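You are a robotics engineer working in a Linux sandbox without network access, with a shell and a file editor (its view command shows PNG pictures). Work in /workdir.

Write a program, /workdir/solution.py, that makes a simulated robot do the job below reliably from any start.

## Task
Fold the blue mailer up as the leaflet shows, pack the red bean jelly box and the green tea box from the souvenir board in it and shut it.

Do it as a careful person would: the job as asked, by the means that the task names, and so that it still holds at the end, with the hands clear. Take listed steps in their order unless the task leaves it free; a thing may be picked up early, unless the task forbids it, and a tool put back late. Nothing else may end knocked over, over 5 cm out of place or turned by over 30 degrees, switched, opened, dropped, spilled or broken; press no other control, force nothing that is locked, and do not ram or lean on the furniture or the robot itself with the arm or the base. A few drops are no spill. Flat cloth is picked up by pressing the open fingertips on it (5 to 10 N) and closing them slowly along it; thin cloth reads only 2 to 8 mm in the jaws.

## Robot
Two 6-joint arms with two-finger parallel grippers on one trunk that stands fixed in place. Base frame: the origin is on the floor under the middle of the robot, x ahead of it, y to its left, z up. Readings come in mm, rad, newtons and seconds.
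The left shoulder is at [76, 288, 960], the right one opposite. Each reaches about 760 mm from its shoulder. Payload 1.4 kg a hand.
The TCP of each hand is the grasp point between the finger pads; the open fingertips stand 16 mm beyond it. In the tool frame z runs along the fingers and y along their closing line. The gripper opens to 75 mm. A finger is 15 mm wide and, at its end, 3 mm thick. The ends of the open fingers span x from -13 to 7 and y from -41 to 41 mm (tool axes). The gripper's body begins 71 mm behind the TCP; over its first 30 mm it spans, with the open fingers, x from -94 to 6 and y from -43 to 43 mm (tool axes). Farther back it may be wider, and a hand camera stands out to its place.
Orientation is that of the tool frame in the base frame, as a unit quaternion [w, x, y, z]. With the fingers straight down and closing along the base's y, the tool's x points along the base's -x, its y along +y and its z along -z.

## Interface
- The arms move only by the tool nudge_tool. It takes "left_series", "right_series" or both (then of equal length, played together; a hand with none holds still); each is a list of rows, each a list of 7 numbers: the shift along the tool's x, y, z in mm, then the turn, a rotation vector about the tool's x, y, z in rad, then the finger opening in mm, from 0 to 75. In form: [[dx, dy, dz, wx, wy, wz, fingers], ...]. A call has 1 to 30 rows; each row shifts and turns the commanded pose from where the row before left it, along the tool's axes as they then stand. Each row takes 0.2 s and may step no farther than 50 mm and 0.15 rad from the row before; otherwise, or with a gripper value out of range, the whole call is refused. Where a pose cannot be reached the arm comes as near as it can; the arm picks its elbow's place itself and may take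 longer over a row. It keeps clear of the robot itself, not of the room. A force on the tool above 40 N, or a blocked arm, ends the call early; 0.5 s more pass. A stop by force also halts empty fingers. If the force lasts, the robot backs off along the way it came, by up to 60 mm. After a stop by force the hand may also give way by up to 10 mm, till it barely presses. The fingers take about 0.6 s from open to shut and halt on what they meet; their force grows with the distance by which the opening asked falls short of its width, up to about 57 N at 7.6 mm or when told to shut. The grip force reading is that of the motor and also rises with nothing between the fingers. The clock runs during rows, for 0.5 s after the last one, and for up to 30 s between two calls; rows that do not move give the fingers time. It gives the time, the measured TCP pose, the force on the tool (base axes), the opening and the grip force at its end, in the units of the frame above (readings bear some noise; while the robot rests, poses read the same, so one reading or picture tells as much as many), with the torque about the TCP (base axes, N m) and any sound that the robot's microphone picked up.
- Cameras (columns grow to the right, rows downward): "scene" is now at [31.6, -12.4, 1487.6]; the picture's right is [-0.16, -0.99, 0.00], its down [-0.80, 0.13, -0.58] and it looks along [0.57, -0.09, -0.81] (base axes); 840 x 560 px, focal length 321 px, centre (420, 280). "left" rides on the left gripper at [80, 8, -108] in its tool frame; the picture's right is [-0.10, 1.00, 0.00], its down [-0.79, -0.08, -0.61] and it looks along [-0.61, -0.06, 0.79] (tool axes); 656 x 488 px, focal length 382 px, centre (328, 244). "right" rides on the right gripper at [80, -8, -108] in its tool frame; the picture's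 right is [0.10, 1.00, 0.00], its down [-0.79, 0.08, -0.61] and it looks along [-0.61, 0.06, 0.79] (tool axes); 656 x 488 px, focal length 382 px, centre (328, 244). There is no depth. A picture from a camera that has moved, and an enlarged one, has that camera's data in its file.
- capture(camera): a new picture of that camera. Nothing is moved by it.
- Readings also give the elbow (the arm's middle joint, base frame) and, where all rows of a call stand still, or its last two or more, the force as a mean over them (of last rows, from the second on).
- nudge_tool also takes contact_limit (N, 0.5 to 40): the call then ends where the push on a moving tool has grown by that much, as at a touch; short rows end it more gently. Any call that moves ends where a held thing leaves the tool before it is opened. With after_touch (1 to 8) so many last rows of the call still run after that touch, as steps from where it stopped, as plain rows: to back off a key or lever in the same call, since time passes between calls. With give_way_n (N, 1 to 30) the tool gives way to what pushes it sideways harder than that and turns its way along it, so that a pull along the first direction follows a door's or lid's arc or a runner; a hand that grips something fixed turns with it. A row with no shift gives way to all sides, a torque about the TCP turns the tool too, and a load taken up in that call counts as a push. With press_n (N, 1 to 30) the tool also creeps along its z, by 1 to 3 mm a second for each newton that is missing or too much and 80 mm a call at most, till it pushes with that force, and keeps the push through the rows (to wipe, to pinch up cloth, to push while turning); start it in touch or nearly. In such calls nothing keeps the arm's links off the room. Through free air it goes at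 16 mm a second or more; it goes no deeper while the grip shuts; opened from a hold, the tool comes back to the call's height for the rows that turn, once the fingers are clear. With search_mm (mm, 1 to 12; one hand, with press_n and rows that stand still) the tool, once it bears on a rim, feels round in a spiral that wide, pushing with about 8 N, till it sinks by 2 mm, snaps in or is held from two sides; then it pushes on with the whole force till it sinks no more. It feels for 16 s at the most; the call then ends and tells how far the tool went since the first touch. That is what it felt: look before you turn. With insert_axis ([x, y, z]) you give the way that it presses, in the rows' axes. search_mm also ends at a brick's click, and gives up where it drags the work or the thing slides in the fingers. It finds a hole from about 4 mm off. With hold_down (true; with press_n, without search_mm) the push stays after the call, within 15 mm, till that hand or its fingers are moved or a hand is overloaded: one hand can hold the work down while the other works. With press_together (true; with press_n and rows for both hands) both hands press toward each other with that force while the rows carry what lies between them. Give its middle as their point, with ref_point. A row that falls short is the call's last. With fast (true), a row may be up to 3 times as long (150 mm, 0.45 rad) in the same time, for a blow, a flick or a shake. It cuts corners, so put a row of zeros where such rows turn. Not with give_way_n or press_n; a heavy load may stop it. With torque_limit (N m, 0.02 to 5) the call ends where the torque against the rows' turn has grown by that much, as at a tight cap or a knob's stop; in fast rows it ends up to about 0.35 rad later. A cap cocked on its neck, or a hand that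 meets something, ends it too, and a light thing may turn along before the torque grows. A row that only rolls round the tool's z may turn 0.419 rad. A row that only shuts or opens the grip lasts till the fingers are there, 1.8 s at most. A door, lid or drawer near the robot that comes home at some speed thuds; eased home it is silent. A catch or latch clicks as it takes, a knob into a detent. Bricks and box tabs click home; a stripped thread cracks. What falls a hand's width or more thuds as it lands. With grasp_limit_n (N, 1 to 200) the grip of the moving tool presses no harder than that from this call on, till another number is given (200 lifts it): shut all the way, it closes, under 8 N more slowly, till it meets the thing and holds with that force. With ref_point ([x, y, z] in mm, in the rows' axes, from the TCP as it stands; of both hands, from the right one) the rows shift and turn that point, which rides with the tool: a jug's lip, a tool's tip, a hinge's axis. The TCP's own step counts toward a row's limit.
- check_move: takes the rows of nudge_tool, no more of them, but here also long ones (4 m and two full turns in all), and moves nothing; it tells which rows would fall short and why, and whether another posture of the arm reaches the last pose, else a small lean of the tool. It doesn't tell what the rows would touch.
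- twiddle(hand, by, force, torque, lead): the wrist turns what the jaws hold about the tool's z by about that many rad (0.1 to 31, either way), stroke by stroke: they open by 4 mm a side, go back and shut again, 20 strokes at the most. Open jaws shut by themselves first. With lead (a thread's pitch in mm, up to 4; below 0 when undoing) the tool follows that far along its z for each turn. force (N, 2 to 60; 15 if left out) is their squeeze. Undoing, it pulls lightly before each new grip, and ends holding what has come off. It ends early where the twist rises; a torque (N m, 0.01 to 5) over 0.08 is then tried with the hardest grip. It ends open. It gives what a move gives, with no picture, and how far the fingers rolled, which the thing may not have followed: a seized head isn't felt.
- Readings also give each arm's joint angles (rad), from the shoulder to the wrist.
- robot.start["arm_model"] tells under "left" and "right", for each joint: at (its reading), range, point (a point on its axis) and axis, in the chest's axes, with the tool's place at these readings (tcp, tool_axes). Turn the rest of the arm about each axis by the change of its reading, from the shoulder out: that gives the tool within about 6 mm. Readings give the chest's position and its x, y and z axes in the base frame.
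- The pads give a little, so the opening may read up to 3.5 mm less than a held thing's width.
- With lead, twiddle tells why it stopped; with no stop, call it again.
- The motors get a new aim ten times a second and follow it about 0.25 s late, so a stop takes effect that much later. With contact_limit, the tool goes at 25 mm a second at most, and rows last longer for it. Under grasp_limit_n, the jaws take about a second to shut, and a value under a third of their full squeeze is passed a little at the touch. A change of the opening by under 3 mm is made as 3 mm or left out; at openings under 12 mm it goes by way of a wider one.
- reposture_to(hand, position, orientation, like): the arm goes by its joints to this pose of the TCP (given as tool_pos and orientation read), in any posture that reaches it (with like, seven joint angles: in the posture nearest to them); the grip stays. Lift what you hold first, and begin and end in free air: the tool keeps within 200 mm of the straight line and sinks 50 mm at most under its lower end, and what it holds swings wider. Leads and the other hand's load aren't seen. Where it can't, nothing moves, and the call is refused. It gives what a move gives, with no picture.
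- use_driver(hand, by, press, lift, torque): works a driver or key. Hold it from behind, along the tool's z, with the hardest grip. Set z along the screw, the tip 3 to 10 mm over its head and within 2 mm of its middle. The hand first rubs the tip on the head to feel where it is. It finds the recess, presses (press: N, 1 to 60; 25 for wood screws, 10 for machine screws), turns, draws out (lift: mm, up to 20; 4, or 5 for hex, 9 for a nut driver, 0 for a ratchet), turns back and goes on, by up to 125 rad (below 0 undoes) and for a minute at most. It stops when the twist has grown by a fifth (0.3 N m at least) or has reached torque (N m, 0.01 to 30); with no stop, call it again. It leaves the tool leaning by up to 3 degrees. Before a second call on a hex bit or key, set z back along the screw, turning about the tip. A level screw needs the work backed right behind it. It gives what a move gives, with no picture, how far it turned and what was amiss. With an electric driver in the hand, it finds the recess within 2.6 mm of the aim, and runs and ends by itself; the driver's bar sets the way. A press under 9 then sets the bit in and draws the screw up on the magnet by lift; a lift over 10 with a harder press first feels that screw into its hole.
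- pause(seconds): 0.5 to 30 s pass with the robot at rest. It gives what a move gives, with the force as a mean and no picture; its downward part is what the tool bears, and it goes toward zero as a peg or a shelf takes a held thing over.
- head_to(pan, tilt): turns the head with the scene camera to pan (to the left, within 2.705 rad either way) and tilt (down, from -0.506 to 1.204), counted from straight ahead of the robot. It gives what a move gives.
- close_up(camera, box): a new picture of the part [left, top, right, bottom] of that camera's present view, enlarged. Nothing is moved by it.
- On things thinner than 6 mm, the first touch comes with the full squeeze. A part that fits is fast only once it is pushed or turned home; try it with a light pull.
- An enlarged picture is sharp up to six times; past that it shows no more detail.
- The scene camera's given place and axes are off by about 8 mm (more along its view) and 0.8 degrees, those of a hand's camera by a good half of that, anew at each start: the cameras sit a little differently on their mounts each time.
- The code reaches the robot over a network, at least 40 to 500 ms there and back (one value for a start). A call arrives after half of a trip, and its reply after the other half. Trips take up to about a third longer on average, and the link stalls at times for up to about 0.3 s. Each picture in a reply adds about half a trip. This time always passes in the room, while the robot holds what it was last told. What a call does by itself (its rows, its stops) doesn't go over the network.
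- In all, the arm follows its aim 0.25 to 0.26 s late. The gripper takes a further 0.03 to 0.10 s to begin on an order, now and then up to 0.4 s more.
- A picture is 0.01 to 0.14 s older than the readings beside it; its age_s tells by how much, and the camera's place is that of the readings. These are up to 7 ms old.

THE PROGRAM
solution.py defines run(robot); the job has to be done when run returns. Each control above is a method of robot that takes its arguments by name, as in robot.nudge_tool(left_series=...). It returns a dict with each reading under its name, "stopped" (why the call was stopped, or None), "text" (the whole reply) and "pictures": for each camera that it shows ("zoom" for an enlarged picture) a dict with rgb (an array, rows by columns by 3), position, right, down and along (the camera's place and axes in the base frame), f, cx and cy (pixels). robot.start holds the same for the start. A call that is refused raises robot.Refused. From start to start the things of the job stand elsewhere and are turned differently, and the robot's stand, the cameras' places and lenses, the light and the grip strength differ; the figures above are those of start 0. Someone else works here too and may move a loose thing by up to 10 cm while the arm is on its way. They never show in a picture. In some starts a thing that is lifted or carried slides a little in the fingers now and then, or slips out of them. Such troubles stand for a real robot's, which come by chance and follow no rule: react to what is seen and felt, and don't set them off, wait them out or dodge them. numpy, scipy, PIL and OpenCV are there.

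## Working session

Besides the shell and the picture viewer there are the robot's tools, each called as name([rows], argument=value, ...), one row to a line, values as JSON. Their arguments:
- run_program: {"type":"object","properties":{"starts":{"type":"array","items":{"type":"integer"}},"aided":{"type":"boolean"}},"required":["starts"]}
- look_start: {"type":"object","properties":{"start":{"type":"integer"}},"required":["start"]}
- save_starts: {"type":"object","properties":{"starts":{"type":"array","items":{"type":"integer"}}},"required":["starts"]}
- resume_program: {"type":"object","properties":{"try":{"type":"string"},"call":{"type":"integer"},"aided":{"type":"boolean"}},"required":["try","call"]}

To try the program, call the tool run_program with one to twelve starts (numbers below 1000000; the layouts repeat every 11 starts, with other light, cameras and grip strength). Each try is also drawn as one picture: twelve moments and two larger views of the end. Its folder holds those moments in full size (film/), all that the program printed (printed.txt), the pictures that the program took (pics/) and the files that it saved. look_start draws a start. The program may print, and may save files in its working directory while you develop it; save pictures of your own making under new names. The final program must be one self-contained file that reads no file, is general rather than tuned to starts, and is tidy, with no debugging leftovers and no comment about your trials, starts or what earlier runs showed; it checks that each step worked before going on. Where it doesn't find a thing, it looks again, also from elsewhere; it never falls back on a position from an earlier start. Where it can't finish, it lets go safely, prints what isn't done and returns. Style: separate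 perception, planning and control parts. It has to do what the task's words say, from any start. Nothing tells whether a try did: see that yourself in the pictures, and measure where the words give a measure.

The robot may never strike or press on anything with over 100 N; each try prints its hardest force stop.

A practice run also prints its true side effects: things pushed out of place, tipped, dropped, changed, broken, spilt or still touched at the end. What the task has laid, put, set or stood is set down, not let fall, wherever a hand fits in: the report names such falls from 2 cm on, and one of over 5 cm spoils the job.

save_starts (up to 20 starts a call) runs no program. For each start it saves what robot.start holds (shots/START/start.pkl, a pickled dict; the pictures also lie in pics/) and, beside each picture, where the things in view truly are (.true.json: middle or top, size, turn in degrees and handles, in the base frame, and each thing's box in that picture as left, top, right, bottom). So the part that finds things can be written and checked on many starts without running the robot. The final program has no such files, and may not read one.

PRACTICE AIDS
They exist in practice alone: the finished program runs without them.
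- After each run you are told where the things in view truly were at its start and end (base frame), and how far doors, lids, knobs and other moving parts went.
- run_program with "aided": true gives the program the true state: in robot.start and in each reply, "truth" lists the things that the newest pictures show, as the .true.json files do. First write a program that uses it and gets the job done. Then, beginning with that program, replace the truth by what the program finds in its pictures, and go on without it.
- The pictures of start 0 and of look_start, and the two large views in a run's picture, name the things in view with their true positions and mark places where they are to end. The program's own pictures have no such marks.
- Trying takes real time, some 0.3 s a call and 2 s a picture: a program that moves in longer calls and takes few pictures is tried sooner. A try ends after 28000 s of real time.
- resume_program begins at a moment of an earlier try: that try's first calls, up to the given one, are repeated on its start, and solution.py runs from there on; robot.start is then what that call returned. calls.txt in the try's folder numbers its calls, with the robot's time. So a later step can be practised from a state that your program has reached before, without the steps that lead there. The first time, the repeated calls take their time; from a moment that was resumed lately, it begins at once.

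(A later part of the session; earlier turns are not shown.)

```bash
cd /workdir; cat src/70_job.py
```

```text
# ---------------------------------------------------------------------------
# The job
# ---------------------------------------------------------------------------
def cheapest(routes, what):
    best = min(routes, key=lambda route: route.cost)
    if not math.isfinite(best.cost):
        raise Trouble("no way was found to " + what)
    return best


class Straddles:
    """The ways to set the jaws across a flap: places along its crease, leans in its plane, and either finger inside."""

    def __init__(self, name, places, leans):
        self.name = name
        self.along, self.lean, self.flip = np.array([(a, b, c) for a in places for b in leans for c in SIDES], float).T
        self.axes = np.array([turn(Z, lean) @ axes_from(-Y, y=Z * flip) for lean, flip in zip(self.lean, self.flip)])
        self.corner = TIP - np.outer(np.sign(self.axes[:, 1, 0].round(3)), X) * FINGER_EDGE
        self.cost = (self.lean / 15) ** 2

    def stop(self, mailer, radius, angle, tool, grip, push=NO_PUSH, inner=0.0, under=0.0):
        """The fingertips' leading corner, `inner` towards the inner finger, lies at a radius and angle from the crease.

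        The tool stands as if it held the flap at the angle `tool`.
        """
        return Stop(mailer.around(self.name, self.along, radius, angle, under),
                    mailer.crease(self.name).R @ turn(X, tool) @ self.axes, mailer.points(without=[self.name]),
                    grip, push, self.corner + np.outer(self.flip, Y) * inner)

    def astride(self, mailer, radius, angle, tool):
        """Two stops that bring the open jaws down over the edge of a flap, which may lie aslant between them."""
        slant = (LENGTH[self.name] - radius) * math.sin(math.radians(tool - angle))
        stop = self.stop(mailer, radius, angle, tool, round(abs(slant)) + 17, NO_PUSH, slant / 2)
        return [stop._replace(at=stop.at + Z * (LENGTH[self.name] - radius + 10)), stop]


PLACES = {"front": (-60, -30, 30, 60), "tuck": (-40, 0, 40), "inner": (-35, 0, 35), "wing": (0,), "fear": (0,), "bear": (0, 10, 18)}


class Job:
    def __init__(self, body, mailer):
        self.body, self.mailer = body, mailer
        self.room = Room(mailer.frame.p[2])
        self.hands = Hands(body, self.room)

    def clear(self):
        for hand in HANDS:
            self.hands.park(hand, self.mailer)

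    def held_routes(self, stops, cost, hands=HANDS):
        return [self.room.held_route(self.body.arms[hand], stops, cost) for hand in hands]

    def prise_routes(self, m, name, top=42):
        ways = Straddles(name, PLACES[name.rstrip("LR")], range(-36, 37, 12))
        grip = min(75, LENGTH[name] + 10)
        push = -Z * 28 - m.crease(name).R[:, 1] * 4
        stops = [ways.stop(m, -7, 0, 87.5, grip, -Z * 2, grip / 2 + 1.5, -CARD / 2)]
        stops += [ways.stop(m, -7, 0, 90 + roll, grip - 7, push, grip / 2 - 1, -CARD / 2) for roll in (-2.5, 7, 16, 28, top)]
        return self.held_routes(stops, 2 * ways.cost)

    def prise(self, name, top=42):
        """Raises a flat panel: one fingertip presses beside the crease, the other takes the edge, and the hand rolls."""
        m, body = self.mailer, self.body
        _, hand, aims, _ = cheapest(self.prise_routes(m, name, top), "raise the " + name)
        self.hands.reach(hand, aims[0], m, exactly=True)
        body.move({hand: [Aim(push=aims[1].push * Z), aims[1]]}, wait=1, grasp_limit_n=12)
        body.move({hand: [Aim(grip=0)]}, wait=2)
        snug = max(body.opening(hand), LENGTH[name]) - 5.5
        self.mark("grip", hand, name)
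        body.move({hand: [aim._replace(grip=grip) for aim, grip in zip(aims[2:], (0, 0, snug, snug))]}, step=10)
        self.mark("roll", hand, name)
        last = body.drives[hand].pose
        body.move({hand: [Aim(last, 75, NO_PUSH), Aim(last.shifted(Z * 5 - last.R[:, 2] * 10))]}, step=8, grasp_limit_n=200)
        self.mailer = m.bent({name: top * 0.45})
        self.hands.leave(hand, self.mailer)

    def crease_routes(self, m, name, top):
        ways = Straddles(name, PLACES[name.rstrip("LR")], range(-36, 37, 12))
        now, r = m.angles[name], LENGTH[name] - (11 if top > 160 else 16)
        routes = []
        for first, turned in sorted({(max(now, a), b) for a in (40, 52, 64) for b in (130, 118)}):
            stops = ways.astride(m, r, now, first)
            stops += [ways.stop(m, r, angle, angle, 0, -Z * 3) for angle in np.linspace(first, turned, 6)]
            last = 105 if top > 160 else turned
            stops += [ways.stop(m, r, turned + (top - turned) * a, turned + (last - turned) * b, 0, -Z * push, inner)
                      for a, b, push, inner in ((0.3, 0, 4, -1), (0.65, 0.3, 5, -3), (1, 1, 7, -4))]
            stops += [ways.stop(m, r, top, last, 20, NO_PUSH, -10, under) for under in (10, 75)]
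            routes += self.held_routes(stops, ways.cost + (first - now) ** 2 / 400 + (130 - turned) / 4)
        return routes

    def crease(self, name, top):
        """Takes a raised flap by its edge, folds it right over and presses it down to an angle."""
        m, body = self.mailer, self.body
        _, hand, aims, _ = cheapest(self.crease_routes(m, name, top), "fold the " + name)
        self.take(hand, aims)
        self.mark("pinch", hand, name)
        body.move({hand: aims[3:8]}, step=20)
        self.mark("turned", hand, name)
        body.move({hand: aims[8:11]}, step=15, wait=1, grasp_limit_n=8)
        self.mark("press", hand, name)
        body.move({hand: aims[11:]}, step=10, grasp_limit_n=200)
        self.mailer = m.bent({name: rest_angle(top - 6)})
        self.hands.leave(hand, self.mailer)

    def take(self, hand, aims):
        """Pinches a flap: over it, astride it, and with it in line with the fingers."""
        body = self.body
        self.hands.reach(hand, aims[0], self.mailer)
        body.settle(hand)
        body.move({hand: [aims[1]]}, step=10)
        body.move({hand: [Aim(grip=aims[1].grip - 15 if aims[1].grip > 26 else 0)]}, wait=1)
        body.move({hand: [aims[2]]}, step=10, wait=1)

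    def shift_routes(self, m, name, goal):
        ways = Straddles(name, PLACES[name.rstrip("LR")], range(-45, 46, 15))
        now, r = m.angles[name], LENGTH[name] - 22
        routes = []
        for first, last in sorted({(max(now, a), max(now, b)) for a in (42, 65) for b in (42, 65, 88)}):
            rest = max(now, rest_angle(max(first, last)))
            stops = ways.astride(m, r, now, first)
            stops += [ways.stop(m.moved(m.frame.towards(goal, share)), r, angle, angle, 0, -Z * 2)
                      for share, angle in np.linspace((0, first), (1, last), 7)]
            stops += ways.astride(m.moved(goal), r, rest, last)[::-1]
            routes += self.held_routes(stops, ways.cost / 2 + (first + last) / 30)
        return routes

    def shift(self, goal):
        """Slides the mailer by a raised flap to another place, or as much of the way as one hold allows."""
        m = self.mailer
        handles = [name for name in ("front", "innerL", "innerR", "wingL", "wingR", "tuck") if m.angles[name] > 14
                   and m.crease(name).R[2, 2] > 0.99]
        for share in (1, 0.65, 0.35):
            end = m.frame.towards(goal, share)
            routes = [route._replace(cost=route.cost + np.linalg.norm(PANELS[name].hinge) / 40)
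                      for name in handles for route in self.shift_routes(m, name, end)]
            if any(math.isfinite(route.cost) for route in routes):
                break
        _, hand, aims, _ = cheapest(routes, "move the mailer")
        self.take(hand, aims)
        self.mark("taken", hand)
        self.body.move({hand: aims[3:-2]}, step=20)
        self.mark("there", hand)
        self.body.move({hand: [aims[-2]._replace(grip=aims[-2].grip - 12), *aims[-2:]]}, step=10)
        self.mailer = m.moved(end)
        self.hands.leave(hand, self.mailer)
        return share == 1

    def lift_routes(self, m):
        now, routes = m.angles["back"], []
        for name in ("wingL", "wingR", "tuck"):
            ways = Straddles(name, PLACES[name.rstrip("LR")], range(-60, 61, 10))
            bent, edge = m.angles[name], LENGTH[name]
            for top in (92, 80):
                rest = rest_angle(top)
                stops = [ways.stop(m, edge + r, bent, bent, 24) for r in (18, -24)]
                stops += [ways.stop(m.bent({"back": angle}), edge - 24, bent, bent, 0) for angle in np.linspace(now, top, 8)]
                stops += [ways.stop(m.bent({"back": angle}), edge + r, bent, bent, grip)
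                          for angle, r, grip in (((top + rest) / 2, -24, 0), (rest + 8, -24, 0), (rest + 6, -24, 30), (rest + 6, 18, 30))]
                routes += [self.with_holder(m, route, stops, [(x, 0) for x in (-50, 0, 50)])
                           for route in self.held_routes(stops, ways.cost / 8 + (92 - top) / 2)]
        return routes

    def lift_lid(self):
        """Lifts the lid and the back wall off the table by one of the lid's flaps."""
        m, body = self.mailer, self.body
        _, hand, aims, (hold,) = cheapest(self.lift_routes(m), "lift the lid")
        self.hands.reach(OTHER[hand], hold, m)
        self.take(hand, aims)
        self.mark("pinch", hand, "back")
        body.move({hand: aims[3:6]}, step=20)
        self.mark("half", hand, "back")
        body.move({hand: aims[6:10]}, step=20, wait=2)
        self.mark("turned", hand, "back")
        body.move({hand: aims[10:13]}, step=20, wait=2)
        body.move({hand: aims[13:]}, step=12)
        self.mailer = m.bent({"back": 44})
        self.hands.leave(hand, self.mailer)
        self.hands.leave(OTHER[hand], self.mailer)

    def wall_routes(self, m, name):
        now, end = m.angles[name], LENGTH[name] + LENGTH["lid"] * (name == "back")
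        crease = m.crease(name)

        def push(angle, force):
            return crease.R @ turn(X, angle) @ Z * force

        def behind(along, angle, off):
            point = m.around(name, along, end, angle) + crease.R @ [0, off, -16]
            return Stop(point, ANY_AXES, m.bent({name: angle}).points(), 0, push(angle, 200 / end * (angle > now)), BALL)

        def upon(along, angle, radius, force=0, under=5):
            return Stop(m.around(name, along, radius, angle, under), ANY_AXES, m.bent({name: angle}).points(), 0, push(angle, force), BALL)

        over = {"back": ((105, 145, 1), (124, 135, 1), (133, 95, 2), (143, 56, 7), (120, 60, 0, 8), (100, 120, 0, 8), (80, 190, 0, 25)),
                "front": ((105, 50, 4), (124, 52, 4), (143, 55, 7), (120, 55, 0, 8), (100, 60, 0, 8), (80, 80, 0, 20))}[name]
        routes = []
        for along in (-45, 45):
            stops = [behind(along, now, 25)] + [behind(along, angle, 5) for angle in np.linspace(now, 85, 3)]
            stops += [upon(along, *place) for place in over]
            spots = [m.frame.local(crease([along * x, -90, 0]))[:2] for x in (0, 1.6, 2.6, 3.2)]
            routes += [self.with_holder(m, self.room.route(arm, stops), stops, spots, 24)
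                       for arm in self.body.arms.values()]
        return routes

    def fold_wall(self, name):
        """A fingertip pushes a raised wall over from behind, until its ears meet the side panels."""
        m, body = self.mailer, self.body
        _, hand, aims, (hold,) = cheapest(self.wall_routes(m, name), "fold the %s wall" % name)
        self.hands.reach(OTHER[hand], hold, m)
        self.hands.reach(hand, aims[0], m)
        for k, aim in enumerate(aims[1:], 1):
            body.move({hand: [aim]}, step=15)
            self.mark(k, hand, name)
        self.mailer = m.bent({name: 78})
        self.hands.leave(hand, self.mailer)
        self.hands.leave(OTHER[hand], self.mailer)

    def with_holder(self, m, route, stops, spots, force=18):
        """Adds the other hand, pressing on one of the spots, to a route."""
        if not math.isfinite(route.cost):
            return route
        solid = arm_solid(self.body.arms[route.hand], route.aims)
        card = thinned(np.vstack([stop.card for stop in stops]), 8)
        hold = min((self.room.press(self.body.arms[OTHER[route.hand]], m.frame([*spot, CARD + 4]), force, card, solid) for spot in spots),
                   key=lambda hold: hold.cost)
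        return route._replace(cost=route.cost + hold.cost, hold=hold.aims)

    def ear_routes(self, m, name):
        wall, side = PANELS[name].parent, PANELS[name].outward[0]
        up = np.sign(m.crease(name).R[2, 0])
        now = m.angles[name]
        upright = m.bent({wall: max(89, m.angles[wall]), "wing" + SUFFIX[side]: 140})
        behind = 12 + 0.6 * (upright.angles[wall] - m.angles[wall])

        def stop(height, radius, angle, grip, under, towards=None):
            push = NO_PUSH if towards is None else upright.crease(name).R @ turn(X, towards) @ Z * 2.2
            ways = Straddles(name, [up * height], -up * np.arange(20, 71, 3))
            return ways.stop(upright, radius, angle, 0, grip, push, grip / 2 + 1, under)

        routes = []
        for high, deep in ((0, 26), (10, 24), (17, 18), (17, 12)):
            stops = [stop(-2, radius, now, 20, behind) for radius in (66, 42)]
            stops += [stop(height, radius, now + (90 - now) * share, 20 + 18 * share, 3, now + (90 - now) * share)
                      for height, radius, share in ((-5, 40, 0.1), (-5, 39, 0.4), (-3, 35, 0.7), (high / 3, 29, 1))]
            stops += [stop(high, deep, 180, grip, under, 90) for grip, under in ((35, 25), (24, 17), (12, 9), (0, 0))]
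            stops += [stop(high, radius, 180, 50, 36) for radius in (deep - 6, -30)]
            routes += [self.with_holder(m, route._replace(cost=route.cost + (26 - deep) / 2), stops, [(-side * x, 0) for x in (60, 110)])
                       for route in (self.room.route(arm, stops) for arm in self.body.arms.values())]
        return routes

    def fold_ear(self, name):
        """One finger sweeps an ear round while the other passes behind its wall; then the jaws press the fold."""
        m, body = self.mailer, self.body
        _, hand, aims, (hold,) = cheapest(self.ear_routes(m, name), "fold the ear " + name)
        self.hands.reach(OTHER[hand], hold, m)
        self.hands.reach(hand, aims[0], m)
        body.settle(hand)
        body.follow(hand, aims[1:6], within=4)
        self.mark("90", hand, name)
        body.follow(hand, aims[6:7])
        self.mark("in", hand, name)
        body.move({hand: aims[7:10]}, step=5, wait=2)
        self.mark("shut", hand, name)
        body.move({hand: aims[10:]}, step=10)
        self.mailer = m.bent({name: 95})
        self.hands.leave(hand, self.mailer)
        self.hands.leave(OTHER[hand], self.mailer)

    def side_routes(self, m, side):
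        outer, top, inner = (part + SUFFIX[side] for part in ("outer", "top", "inner"))
        ways = Straddles(inner, (-25, 0, 25), range(-48, 49, 12))
        bent, r = m.angles[inner], 48

        def stop(wall, strip, flap, tool, grip, under, radius=r):
            shape = m.bent({outer: wall, top: strip})
            return ways.stop(shape, radius, flap, tool - wall - strip, grip, NO_PUSH, grip / 2 + 1, under)

        start, strip = m.angles[outer], m.angles[top]
        routes = []
        for low in (38, 46):
            stops = [stop(start, strip, bent, max(low, start + strip + bent - 10), 0, 12, radius) for radius in (85, r)]
            stops += [stop(wall, strip, bent, np.clip(wall + strip + bent - 25, low, 75), 0, 4) for wall in np.linspace(start + 10, 90, 5)]
            stops += [stop(90, 22, 40, 85, 40, 2), stop(90, 40, 50, 90, 66, 2), stop(90, 55, 65, 90, 58, 2),
                      stop(90, 68, 77, 90, 40, 2), stop(90, 80, 85, 90, 24, 2, 52), stop(90, 90, 90, 90, 10, 2, 54),
                      stop(90, 90, 90, 90, 30, 12, 54), stop(90, 90, 90, 90, 30, 12, -20)]
            routes += [self.with_front_held(m, route, stops)
                       for route in self.held_routes(stops, ways.cost / 4 + np.abs(ways.along) / 25)]
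        return routes

    def with_front_held(self, m, route, stops):
        """Adds the other hand, holding the front wall upright and down, to a route."""
        if not math.isfinite(route.cost):
            return route
        ways = Straddles("front", (-45, -25, 25, 45), range(-60, 61, 10))
        now = m.angles["front"]
        card = thinned(np.vstack([stop.card for stop in stops]), 8)
        card = card[m.frame.local(card)[:, 1] > -50]
        holds = ways.astride(m, 35, now, 85) + [ways.stop(m, 35, 85, 85, 0), ways.stop(m, 35, 92, 92, 0, -Z * 12)._replace(card=card)]
        hold = self.room.held_route(self.body.arms[OTHER[route.hand]], holds, ways.cost / 8 + np.abs(ways.along) / 10,
                                    arm_solid(self.body.arms[route.hand], route.aims))
        return route._replace(cost=route.cost + hold.cost, hold=hold.aims)

    def roll_side(self, side):
        """Lifts a side wall, rolls it over the ears and squeezes its tabs home."""
        m, body = self.mailer, self.body
        _, hand, aims, holds = cheapest(self.side_routes(m, side), "roll a side wall")
        self.take(OTHER[hand], holds)
        body.move({OTHER[hand]: holds[3:]})
        self.hands.reach(hand, aims[0], m)
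        for k, aim in enumerate(aims[1:], 1):
            body.follow(hand, [aim], within=4 if k < 11 else 99)
            if k == 12:
                body.move({hand: [Aim(grip=0)]}, wait=2)
                checkpoint(self, "sq%d" % side)
            self.mark(k, hand, "inner" + SUFFIX[side], pic=k == 12)
        self.mailer = m.bent({part + SUFFIX[side]: 90 for part in ("outer", "top", "inner")})
        self.hands.leave(hand, self.mailer)
        body.move({OTHER[hand]: [Aim(push=NO_PUSH), Aim(grip=25), Aim(), Aim(), holds[0]._replace(grip=25)]}, step=10)
        self.hands.leave(OTHER[hand], self.mailer)
```

```bash
cd /workdir; cat src/30_arm.py src/45_planning.py
```

```text
# ---------------------------------------------------------------------------
# Arm model
# ---------------------------------------------------------------------------
class Arm:
    """Kinematics of one arm, as read and as it truly stands.

    Joints: azimuth, shoulder, elbow, wrist pitch, wrist yaw, roll (rad).
    """

    LINKS = (20.0, 264.0, 252.3, 73.9)
    FOREARM_BEND = -0.2401
    WRIST_TO_TCP = np.array([44.1, 0, 166.3])
    LOW = np.array([-2.5, -1.53, 0.27, -1.53, -1.53, -2.05])
    HIGH = np.array([2.5, 2.05, 3.05, 1.53, 1.53, 2.05])
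    STIFFNESS = np.array([80, 80, 80, 30, 15, 15.0])               # N m / rad
    FRICTION = np.radians([0.22, 0.72, 0.6, 0.42, 0.44, 0.4])      # how far a joint trails its command
    BACKLASH = np.radians([0.14, 0.02, 0.01, 0.02, 0.02, 0.08])
    FLEX = np.radians([0, 0.06, 0.05, 0.45, 0.7, 0])               # per N m of weight
    # Spread of the errors: joint zeros, foot shift, foot tilt, camera shift, camera turn.
    ERROR_SPREAD = np.r_[np.radians([1, 1.5, 1.5, 3, 2, 2]), 8, 5, 5, np.radians([0.6, 0.8]),
                         5, 4, 6, np.radians([0.4, 0.4, 0.3])]
    # Balls that cover the links, as blends of shoulder, elbow, knuckle, wrist and wrist motor.
    BALLS = np.maximum(0, 1 - np.abs(np.r_[0.3, 0.55, 0.8, np.linspace(1, 2, 6), 2.5, 3, 3.5, 4][:, None] - np.arange(5)))
    UPPER_ARM = slice(0, 4)
    LOWER_ARM = slice(5, None)
    BALL_RADIUS = 35.0

    def __init__(self, hand):
        self.hand = hand
        self.side = 1 if hand == "left" else -1
        self.foot = np.array([60.0, 300 * self.side, 960])
        self.set_errors(np.zeros(len(self.ERROR_SPREAD)))

    def set_errors(self, errors):
        self.errors = errors
        self.misplaced = Frame().turned(from_rotvec([errors[9], errors[10], 0]), self.foot).shifted(errors[6:9])

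    def joints(self, reply):
        j, s = reply[self.hand + "_joint angles"], self.side
        return np.array([-s * j[0], j[1], j[3], j[4], s * (j[5] - math.pi / 2), -s * j[6]])

    def chain(self, q):
        """The tool's frame, and a point on each joint's axis with that axis."""
        out = np.array([math.cos(q[0]), math.sin(q[0]), 0])
        across = np.array([-out[1], out[0], 0])

        def way(angle):
            return math.cos(angle) * Z + math.sin(angle) * out

        pitch = q[1] + q[2] + q[3]
        shoulder = self.foot + self.LINKS[0] * out
        elbow = shoulder + self.LINKS[1] * way(q[1])
        knuckle = elbow + self.LINKS[2] * way(q[1] + q[2] + self.FOREARM_BEND)
        wrist = knuckle + self.LINKS[3] * way(pitch)
        normal = way(pitch - math.pi / 2)
        z = way(pitch) * math.cos(q[4]) + across * math.sin(q[4])
        x = -normal * math.cos(q[5]) - cross(z, normal) * math.sin(q[5])
        R = np.column_stack([x, cross(z, x), z])
        return (Frame(wrist + R @ self.WRIST_TO_TCP, R), np.array([self.foot, shoulder, elbow, knuckle, wrist, wrist]),
                np.array([Z, across, across, across, normal, z]))

    def read_pose(self, q):
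        return self.chain(q)[0]

    def postures(self, p, R):
        """For true tool poses: joint readings, their margin to the limits (below 0: out of reach), the balls."""
        l0, l1, l2, l3 = self.LINKS
        R = self.misplaced.R.T @ R
        w = self.misplaced.local(p) - R @ self.WRIST_TO_TCP - self.foot
        azimuth = np.arctan2(w[:, 1], w[:, 0])
        out = np.c_[np.cos(azimuth), np.sin(azimuth), np.zeros(len(w))]
        x, y, z = R.transpose(2, 0, 1)
        yaw = np.arcsin(np.clip(z[:, 1] * out[:, 0] - z[:, 0] * out[:, 1], -1, 1))
        pitch = (np.arctan2((z * out).sum(1), z[:, 2]) + 0.5) % (2 * math.pi) - 0.5
        r, h = np.hypot(w[:, 0], w[:, 1]) - l0 - l3 * np.sin(pitch), w[:, 2] - l3 * np.cos(pitch)
        span = np.hypot(r, h)
        bend = np.arccos(np.clip((span * span - l1 * l1 - l2 * l2) / (2 * l1 * l2), -1, 1))
        shoulder = np.arctan2(r, h) - np.arctan2(l2 * np.sin(bend), l1 + l2 * np.cos(bend))
        elbow = bend - self.FOREARM_BEND

        def upright(ahead, up):
            return out * ahead[:, None] + Z * up[:, None]

        normal = upright(-np.cos(pitch), np.sin(pitch))
        roll = np.arctan2((normal * y).sum(1), -(normal * x).sum(1))
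        q = np.c_[azimuth, shoulder, elbow, pitch - shoulder - elbow, yaw, roll] - self.errors[:6]
        margin = np.minimum(np.minimum(q - self.LOW, self.HIGH - q).min(1), (l1 + l2 - 2 - span) / 60)
        corners = [l0 * out, upright(l0 + l1 * np.sin(shoulder), l1 * np.cos(shoulder)), upright(l0 + r, h), w, w + 66 * normal]
        return q, margin, self.misplaced(self.foot + self.BALLS @ np.stack(corners, 1))

    def weight_torques(self, q):
        tool, points, axes = self.chain(q)
        masses = ((1, 1.2, (points[1] + points[2]) / 2), (2, 1.0, (points[2] + points[3]) / 2),
                  (3, 0.45, (points[3] + points[4]) / 2), (4, 0.4, points[4]), (5, 0.7, points[4] + 70 * tool.R[:, 2]))
        torques = np.zeros(6)
        for last, kg, centre in masses:
            lever = centre - points
            torques[:last + 1] += (9.81e-3 * kg * (lever[:, 0] * axes[:, 1] - lever[:, 1] * axes[:, 0]))[:last + 1]
        return torques

    def push_torques(self, q, force, at):
        """Joint torques (N m) with which the tool's point `at` exerts this force."""
        tool, points, axes = self.chain(q)
        return np.cross(axes, tool(at) - points) @ force / 1000

    def give(self, q, heading):
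        """How far the links stand from the motors' readings; heading is each joint's last way of moving."""
        return self.FLEX * self.weight_torques(q) - self.BACKLASH * heading

    def true_pose(self, q, give=0):
        return self.misplaced @ self.read_pose(q + self.errors[:6] + give)

    def true_camera(self, q, give, mount):
        e = self.errors
        return self.true_pose(q, give) @ Frame(mount.p + e[11:14], from_rotvec(e[14:17]) @ mount.R)

    def solve(self, pose):
        """Joint readings at which the tool truly stands at a pose, and their margin to the limits."""
        q, margin = (part[0] for part in self.postures(pose.p[None], pose.R[None])[:2])
        return q - self.FLEX * self.weight_torques(q), margin

    def led_pose(self, pose, force, at):
        """Where the command stands while the tool, at this pose, exerts a force."""
        q = self.solve(pose)[0]
        return self.true_pose(q + self.push_torques(q, force, at) / self.STIFFNESS)


# The gripper in the tool's frame. Sections of a finger: distance from its tip, least x, thickness.
TIP = np.array([0, 0, 16.0])
BALL = np.array([0, 0, 12.0])        # middle of the shut fingertips, which poke like a ball of about 4 mm radius
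FINGER = np.array([(0, -6, 2.5), (30, -33, 7.5), (58, -58, 20), (74, -94, 29), (87, -94, 29)])
FINGER_EDGE = 6.5
BLOCKS = np.array([[(-94, -47, -100), (7, 47, -71)], [(-74, -30, -195), (-14, 30, -100)],
                   [(-14, -12, -135), (70, 12, -105)], [(66, -22, -140), (100, 22, -102)]], float)


def hand_hulls(opening):
    """Corners of the gripper's convex pieces."""
    fingers = [np.array([(x, side * (opening / 2 + y), TIP[2] - back) for back, least, thick in pair
                         for y in (0, thick) for x in (least, FINGER_EDGE)])
               for side in SIDES for pair in zip(FINGER, FINGER[1:])]
    return fingers + [np.array([(x, y, z) for z in block[:, 2] for y in block[:, 1] for x in block[:, 0]])
                      for block in BLOCKS]


def hand_distance(points, opening):
    """About how far points (in the tool's frame) lie outside the gripper."""
    def outside(*excess):
        return np.sqrt(sum(np.maximum(e, 0) ** 2 for e in excess)) + np.minimum(np.maximum.reduce(excess), 0)

    x, y, z = points[..., 0], np.abs(points[..., 1]), points[..., 2]
    back, across = TIP[2] - z, y - opening / 2
    least, thick = (np.interp(back, FINGER[:, 0], FINGER[:, k]) for k in (1, 2))
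    distance = outside(np.maximum(x - FINGER_EDGE, 0.74 * (least - x)), np.maximum(-across, across - thick),
                       np.maximum(-back, back - FINGER[-1, 0]))
    for low, high in BLOCKS:
        distance = np.minimum(distance, outside(np.maximum(low[0] - x, x - high[0]), y - high[1],
                                                np.maximum(low[2] - z, z - high[2])))
    return distance


# ---------------------------------------------------------------------------
# Planning: poses and ways that the arms reach without touching what they should not
# ---------------------------------------------------------------------------
NO_PUSH = np.zeros(3)
NOTHING = np.zeros((0, 4))
BENCH_FRONT, BENCH_TOP = 165.0, 925.0           # the robot's own stand
FIELD_LOW, FIELD_HIGH, FIELD_STEP = np.array([-150, 0, -250]), np.array([155, 120, 70]), 2.5

# Where the tool should truly be, its opening, and the force that its point `at` should exert (None: as before).
Aim = namedtuple("Aim", "pose grip push at", defaults=(None, None, None, None))
# The tool's point `at` is to be on `point`, with one of the given axes; card: the mailer's points at that moment.
Stop = namedtuple("Stop", "point axes card grip push at", defaults=(0, NO_PUSH, TIP))
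Route = namedtuple("Route", "cost hand aims hold", defaults=((),))       # hold: aims of the other hand


def _all_axes():
    axes = []
    for tilt in range(0, 91, 10):
        count = max(1, round(30 * math.sin(math.radians(tilt))))
        for azimuth in np.arange(count) * 360 / count:
            lean = turn(turn(Z, azimuth) @ X, tilt) @ axes_from(-Z, x=X)
            axes += [lean @ turn(Z, roll) for roll in range(0, 360, 20)]
    return np.array(axes)


ANY_AXES = _all_axes()


@lru_cache(maxsize=None)
def hand_field(opening):
    grid = np.stack(np.meshgrid(*(np.arange(a, b + 1, FIELD_STEP, dtype=np.float32) for a, b in zip(FIELD_LOW, FIELD_HIGH)),
                                indexing="ij"), -1)
    return hand_distance(grid, opening).astype(np.float32)


@lru_cache(maxsize=None)
def hand_skin(opening):
    shares = np.array([[1, 0], [0.5, 0.5], [0, 1]])
    return thinned(np.vstack([np.kron(np.kron(shares, shares), shares) @ hull for hull in hand_hulls(opening)]), 12)


def thinned(points, step):
    return points[np.unique(np.floor(points / step), axis=0, return_index=True)[1]]


def balls(centres, radius):
    return np.c_[centres, np.full(len(centres), radius)]


def arm_solid(arm, aims):
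    """Balls (x, y, z, radius) that stand for an arm, and for its command, at all these aims."""
    parts = [NOTHING]
    for aim in aims:
        for pose in [aim.pose] + ([arm.led_pose(aim.pose, aim.push, aim.at)] if np.any(aim.push) else []):
            parts += [balls(pose(hand_skin(round(aim.grip))), 0),
                      balls(arm.postures(pose.p[None], pose.R[None])[2][0], arm.BALL_RADIUS)]
    return thinned(np.vstack(parts), 14)


def hand_gaps(p, R, opening, points):
    """For each tool pose and point: its distance from the gripper, and how far it is behind the fingertips."""
    local = points.astype(np.float32) @ R.astype(np.float32) - (p[:, None] @ R).astype(np.float32)
    local[..., 1] = np.abs(local[..., 1])
    field = hand_field(5 * round(opening / 5))
    cell = [np.clip((local[..., k] - float(FIELD_LOW[k])) / FIELD_STEP + 0.5, 0, field.shape[k] - 1).astype(np.int32)
            for k in range(3)]
    return field[tuple(cell)], float(TIP[2]) - local[..., 2]


class Room:
    """The table top and what stands on it beside the mailer."""

    def __init__(self, table):
        self.table = table
        self.things = NOTHING

    def strain(self, arm, p, R, opening, card, solid, berth=0.0, leeway=7):
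        """Joint angles for tool poses, and a cost for nearing limits and obstacles (infinite where it won't do).

        The fingertips may touch the card and the table unless a berth is asked for.
        """
        q, margin, links = arm.postures(p, R)
        cost = np.where(margin > 0.06, (np.maximum(0, 0.25 - margin) / 0.1) ** 2, np.inf)

        def charge(shortfall):
            live = np.isfinite(cost)
            if live.any():
                short = np.maximum(shortfall(p[live], R[live], links[live]).reshape(live.sum(), -1).max(1), 0)
                cost[live] += np.where(short < leeway, (short / 2) ** 2, np.inf)

        def wanted(back):
            return np.maximum(np.clip(0.16 * (back - 25), -4, 10), berth or -4)

        def table(p, R, links):
            corners = np.vstack(hand_hulls(opening))
            x, z = (p[:, k:k + 1] + R[:, k] @ corners.T for k in (0, 2))
            lower = links[:, arm.LOWER_ARM] - arm.BALL_RADIUS
            return np.c_[self.table + wanted(TIP[2] - corners[:, 2]) - z, np.minimum(BENCH_FRONT - x, BENCH_TOP - z),
                         self.table + 10 - lower[..., 2], np.minimum(BENCH_FRONT - lower[..., 0], BENCH_TOP - lower[..., 2]) + 18]

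        def own_arm(p, R, links):
            return 55 - hand_distance((links[:, arm.UPPER_ARM] - p[:, None]) @ R, opening)

        def links_near(points, radius):
            tree = cKDTree(points)
            reach = arm.BALL_RADIUS + radius + 12
            return lambda p, R, links: reach - tree.query(links, distance_upper_bound=reach)[0]

        def near(points):
            return points[np.linalg.norm(points[:, :3] - p.mean(0), axis=1) < 270 + np.ptp(p, axis=0).max()]

        def hand_card(p, R, links):
            gap, back = hand_gaps(p, R, opening, near(card))
            return wanted(back) - gap

        def hand_solid(p, R, links):
            return 14 + near(solid)[:, 3] - hand_gaps(p, R, opening, near(solid)[:, :3])[0]

        solid = np.vstack([solid, self.things])
        checks = [table, own_arm, links_near(card, 0)] + [links_near(solid[solid[:, 3] == r, :3], r) for r in set(solid[:, 3])]
        for check in checks + [hand_card] * bool(len(near(card))) + [hand_solid] * bool(len(near(solid))):
            charge(check)
        return q, cost

    def route(self, arm, stops, solid=NOTHING):
        """Chooses the tool's axes at each stop so that the arm is strained and turned least."""
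        layers = []
        for stop in stops:
            p = stop.point - (stop.axes @ stop.at[..., None])[..., 0]
            q, cost = self.strain(arm, p, stop.axes, stop.grip, stop.card, solid)
            live = np.flatnonzero(np.isfinite(cost))
            q, cost, axes, before = q[live], cost[live], stop.axes[live], None
            if layers and len(live):
                q0, cost0, axes0 = layers[-1][:3]
                swing = np.degrees(np.arccos(np.clip((axes.reshape(-1, 9) @ axes0.reshape(-1, 9).T - 1) / 2, -1, 1)))
                total = cost0 + np.where((swing < 36) & (np.abs(q[:, 5:] - q0[:, 5]) < 1), (swing / 25) ** 2, np.inf)
                cost, before = cost + total.min(1), total.argmin(1)
            if not np.isfinite(cost).any():
                return Route(math.inf, arm.hand, [None] * len(layers))
            layers.append((q, cost, axes, p[live], np.broadcast_to(stop.at, p.shape)[live], before))
        aims, k = [], np.argmin(cost)
        for stop, (_, _, axes, p, at, before) in zip(stops[::-1], layers[::-1]):
            aims.insert(0, Aim(Frame(p[k], axes[k]), stop.grip, stop.push, at[k]))
            k = None if before is None else before[k]
        return Route(float(cost.min()), arm.hand, aims)

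    def held_route(self, arm, stops, cost, solid=NOTHING):
        """Like route, for a hand that keeps one of several holds throughout; each hold has a cost of its own."""
        cost, places = np.array(cost, float), []
        for k, stop in enumerate(stops):
            places.append(stop.point - (stop.axes @ stop.at[..., None])[..., 0])
            cost[arm.postures(places[k], stop.axes)[1] <= 0.06] = np.inf
            if not np.isfinite(cost).any():
                return Route(math.inf, arm.hand, [None] * k)
        for k, (stop, p) in enumerate(zip(stops, places)):
            live = np.isfinite(cost)
            cost[live] += self.strain(arm, p[live], stop.axes[live], stop.grip, stop.card, solid)[1]
            if not np.isfinite(cost).any():
                return Route(math.inf, arm.hand, [None] * (100 + k))
        k = np.argmin(cost)
        return Route(float(cost[k]), arm.hand, [Aim(Frame(p[k], stop.axes[k]), stop.grip, stop.push, stop.at[k])
                                                for stop, p in zip(stops, places)])

    def press(self, arm, point, force, card, solid):
        """The route on which the shut fingertips press down on a point, as hard as the arm's command may lead."""
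        p = point - ANY_AXES @ BALL
        q, cost = self.strain(arm, p, ANY_AXES, 0, card, solid)
        tries = [(k, share) for k in np.argsort(cost + ANY_AXES[:, 2, 2])[:40] for share in (1, 0.8, 0.6) if np.isfinite(cost[k])]
        if not tries:
            return Route(math.inf, arm.hand, [])
        aims = [Aim(Frame(p[k], ANY_AXES[k]), 0, -Z * force * share, BALL) for k, share in tries]
        led = [arm.led_pose(aim.pose, aim.push, BALL) for aim in aims]
        cost = np.array([cost[k] + 15 * (1 - share) + 0.3 * ANY_AXES[k, 2, 2] for k, share in tries])
        cost += Room(0).strain(arm, np.array([a.p for a in led]), np.array([a.R for a in led]), 0, card[:0], solid)[1] / 4
        return Route(float(cost.min()), arm.hand, [aims[np.argmin(cost)]])

    def standoff(self, arm, pose, opening, card, solid):
        """A pose in free air from which a straight move leads to this one."""
        back = -pose.R[:, 2]
        ways = [unit(a * back + b * Z + side) for a, b in ((1, 0), (1, 1), (0, 1), (0.2, 0.2))
                for side in [NO_PUSH] + [turn(Z, k * 45) @ X * 0.6 for k in range(8)]]
        shifts = np.array([way * length for length in (30, 50, 75, 12) for way in ways] + [NO_PUSH])
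        R = np.repeat(pose.R[None], len(shifts), 0)
        cost = np.arange(len(shifts)) / 50
        for share, berth in zip(np.arange(1, 9) / 8, (0, 2, 4, 6, 7, 8, 8, 16)):
            cost += np.minimum(self.strain(arm, pose.p + shifts * share, R, opening, card, solid, berth, 50)[1], 1000)
        return pose.shifted(shifts[np.argmin(cost)])

    def way(self, arm, start, end, opening, card, solid):
        """Poses between which the joints can go straight from one pose to another through free air."""
        def joints(pose):
            return arm.postures(pose.p[None], pose.R[None])[0][0]

        def length(a, b):
            return np.linalg.norm((a - b) * [450, 450, 400, 250, 180, 120])

        def strain(qs):
            poses = [arm.true_pose(q) for q in qs]
            return self.strain(arm, np.array([a.p for a in poses]), np.array([a.R for a in poses]), opening, card, solid, 12)[1]

        def free(a, b):
            return strain(np.linspace(a, b, 3 + int(length(a, b) / 15))[1:-1]).max() < 10

        rng = np.random.default_rng(0)
        trees = [[[joints(start)]], [[joints(end)]]]
        for k in range(600):
            mine, theirs = trees[k % 2], trees[1 - k % 2]
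            branch = mine[rng.integers(len(mine))] if k > 60 else mine[0]
            if k:
                pose = arm.true_pose(branch[-1] + (theirs[0][0] - branch[-1]) * rng.uniform(0, 0.6) * rng.integers(2))
                pose = pose.shifted(rng.normal(0, 25, 3) + Z * rng.uniform(0, 120) - pose.R[:, 2] * rng.uniform(0, 80))
                q = np.clip(joints(pose), arm.LOW + 0.2, arm.HIGH - 0.2)
                if strain([q])[0] > 2 or not free(branch[-1], q):
                    continue
                branch = branch + [q]
                mine.append(branch)
            for other in sorted(theirs, key=lambda other: length(other[-1], branch[-1]) + 100 * len(other))[:2]:
                if free(branch[-1], other[-1]):
                    way = (branch + other[::-1])[::1 if k % 2 == 0 else -1]
                    return [arm.true_pose(q) for q in way[1:-1]] + [end]
        raise Trouble("the %s arm has no free way" % arm.hand)
```

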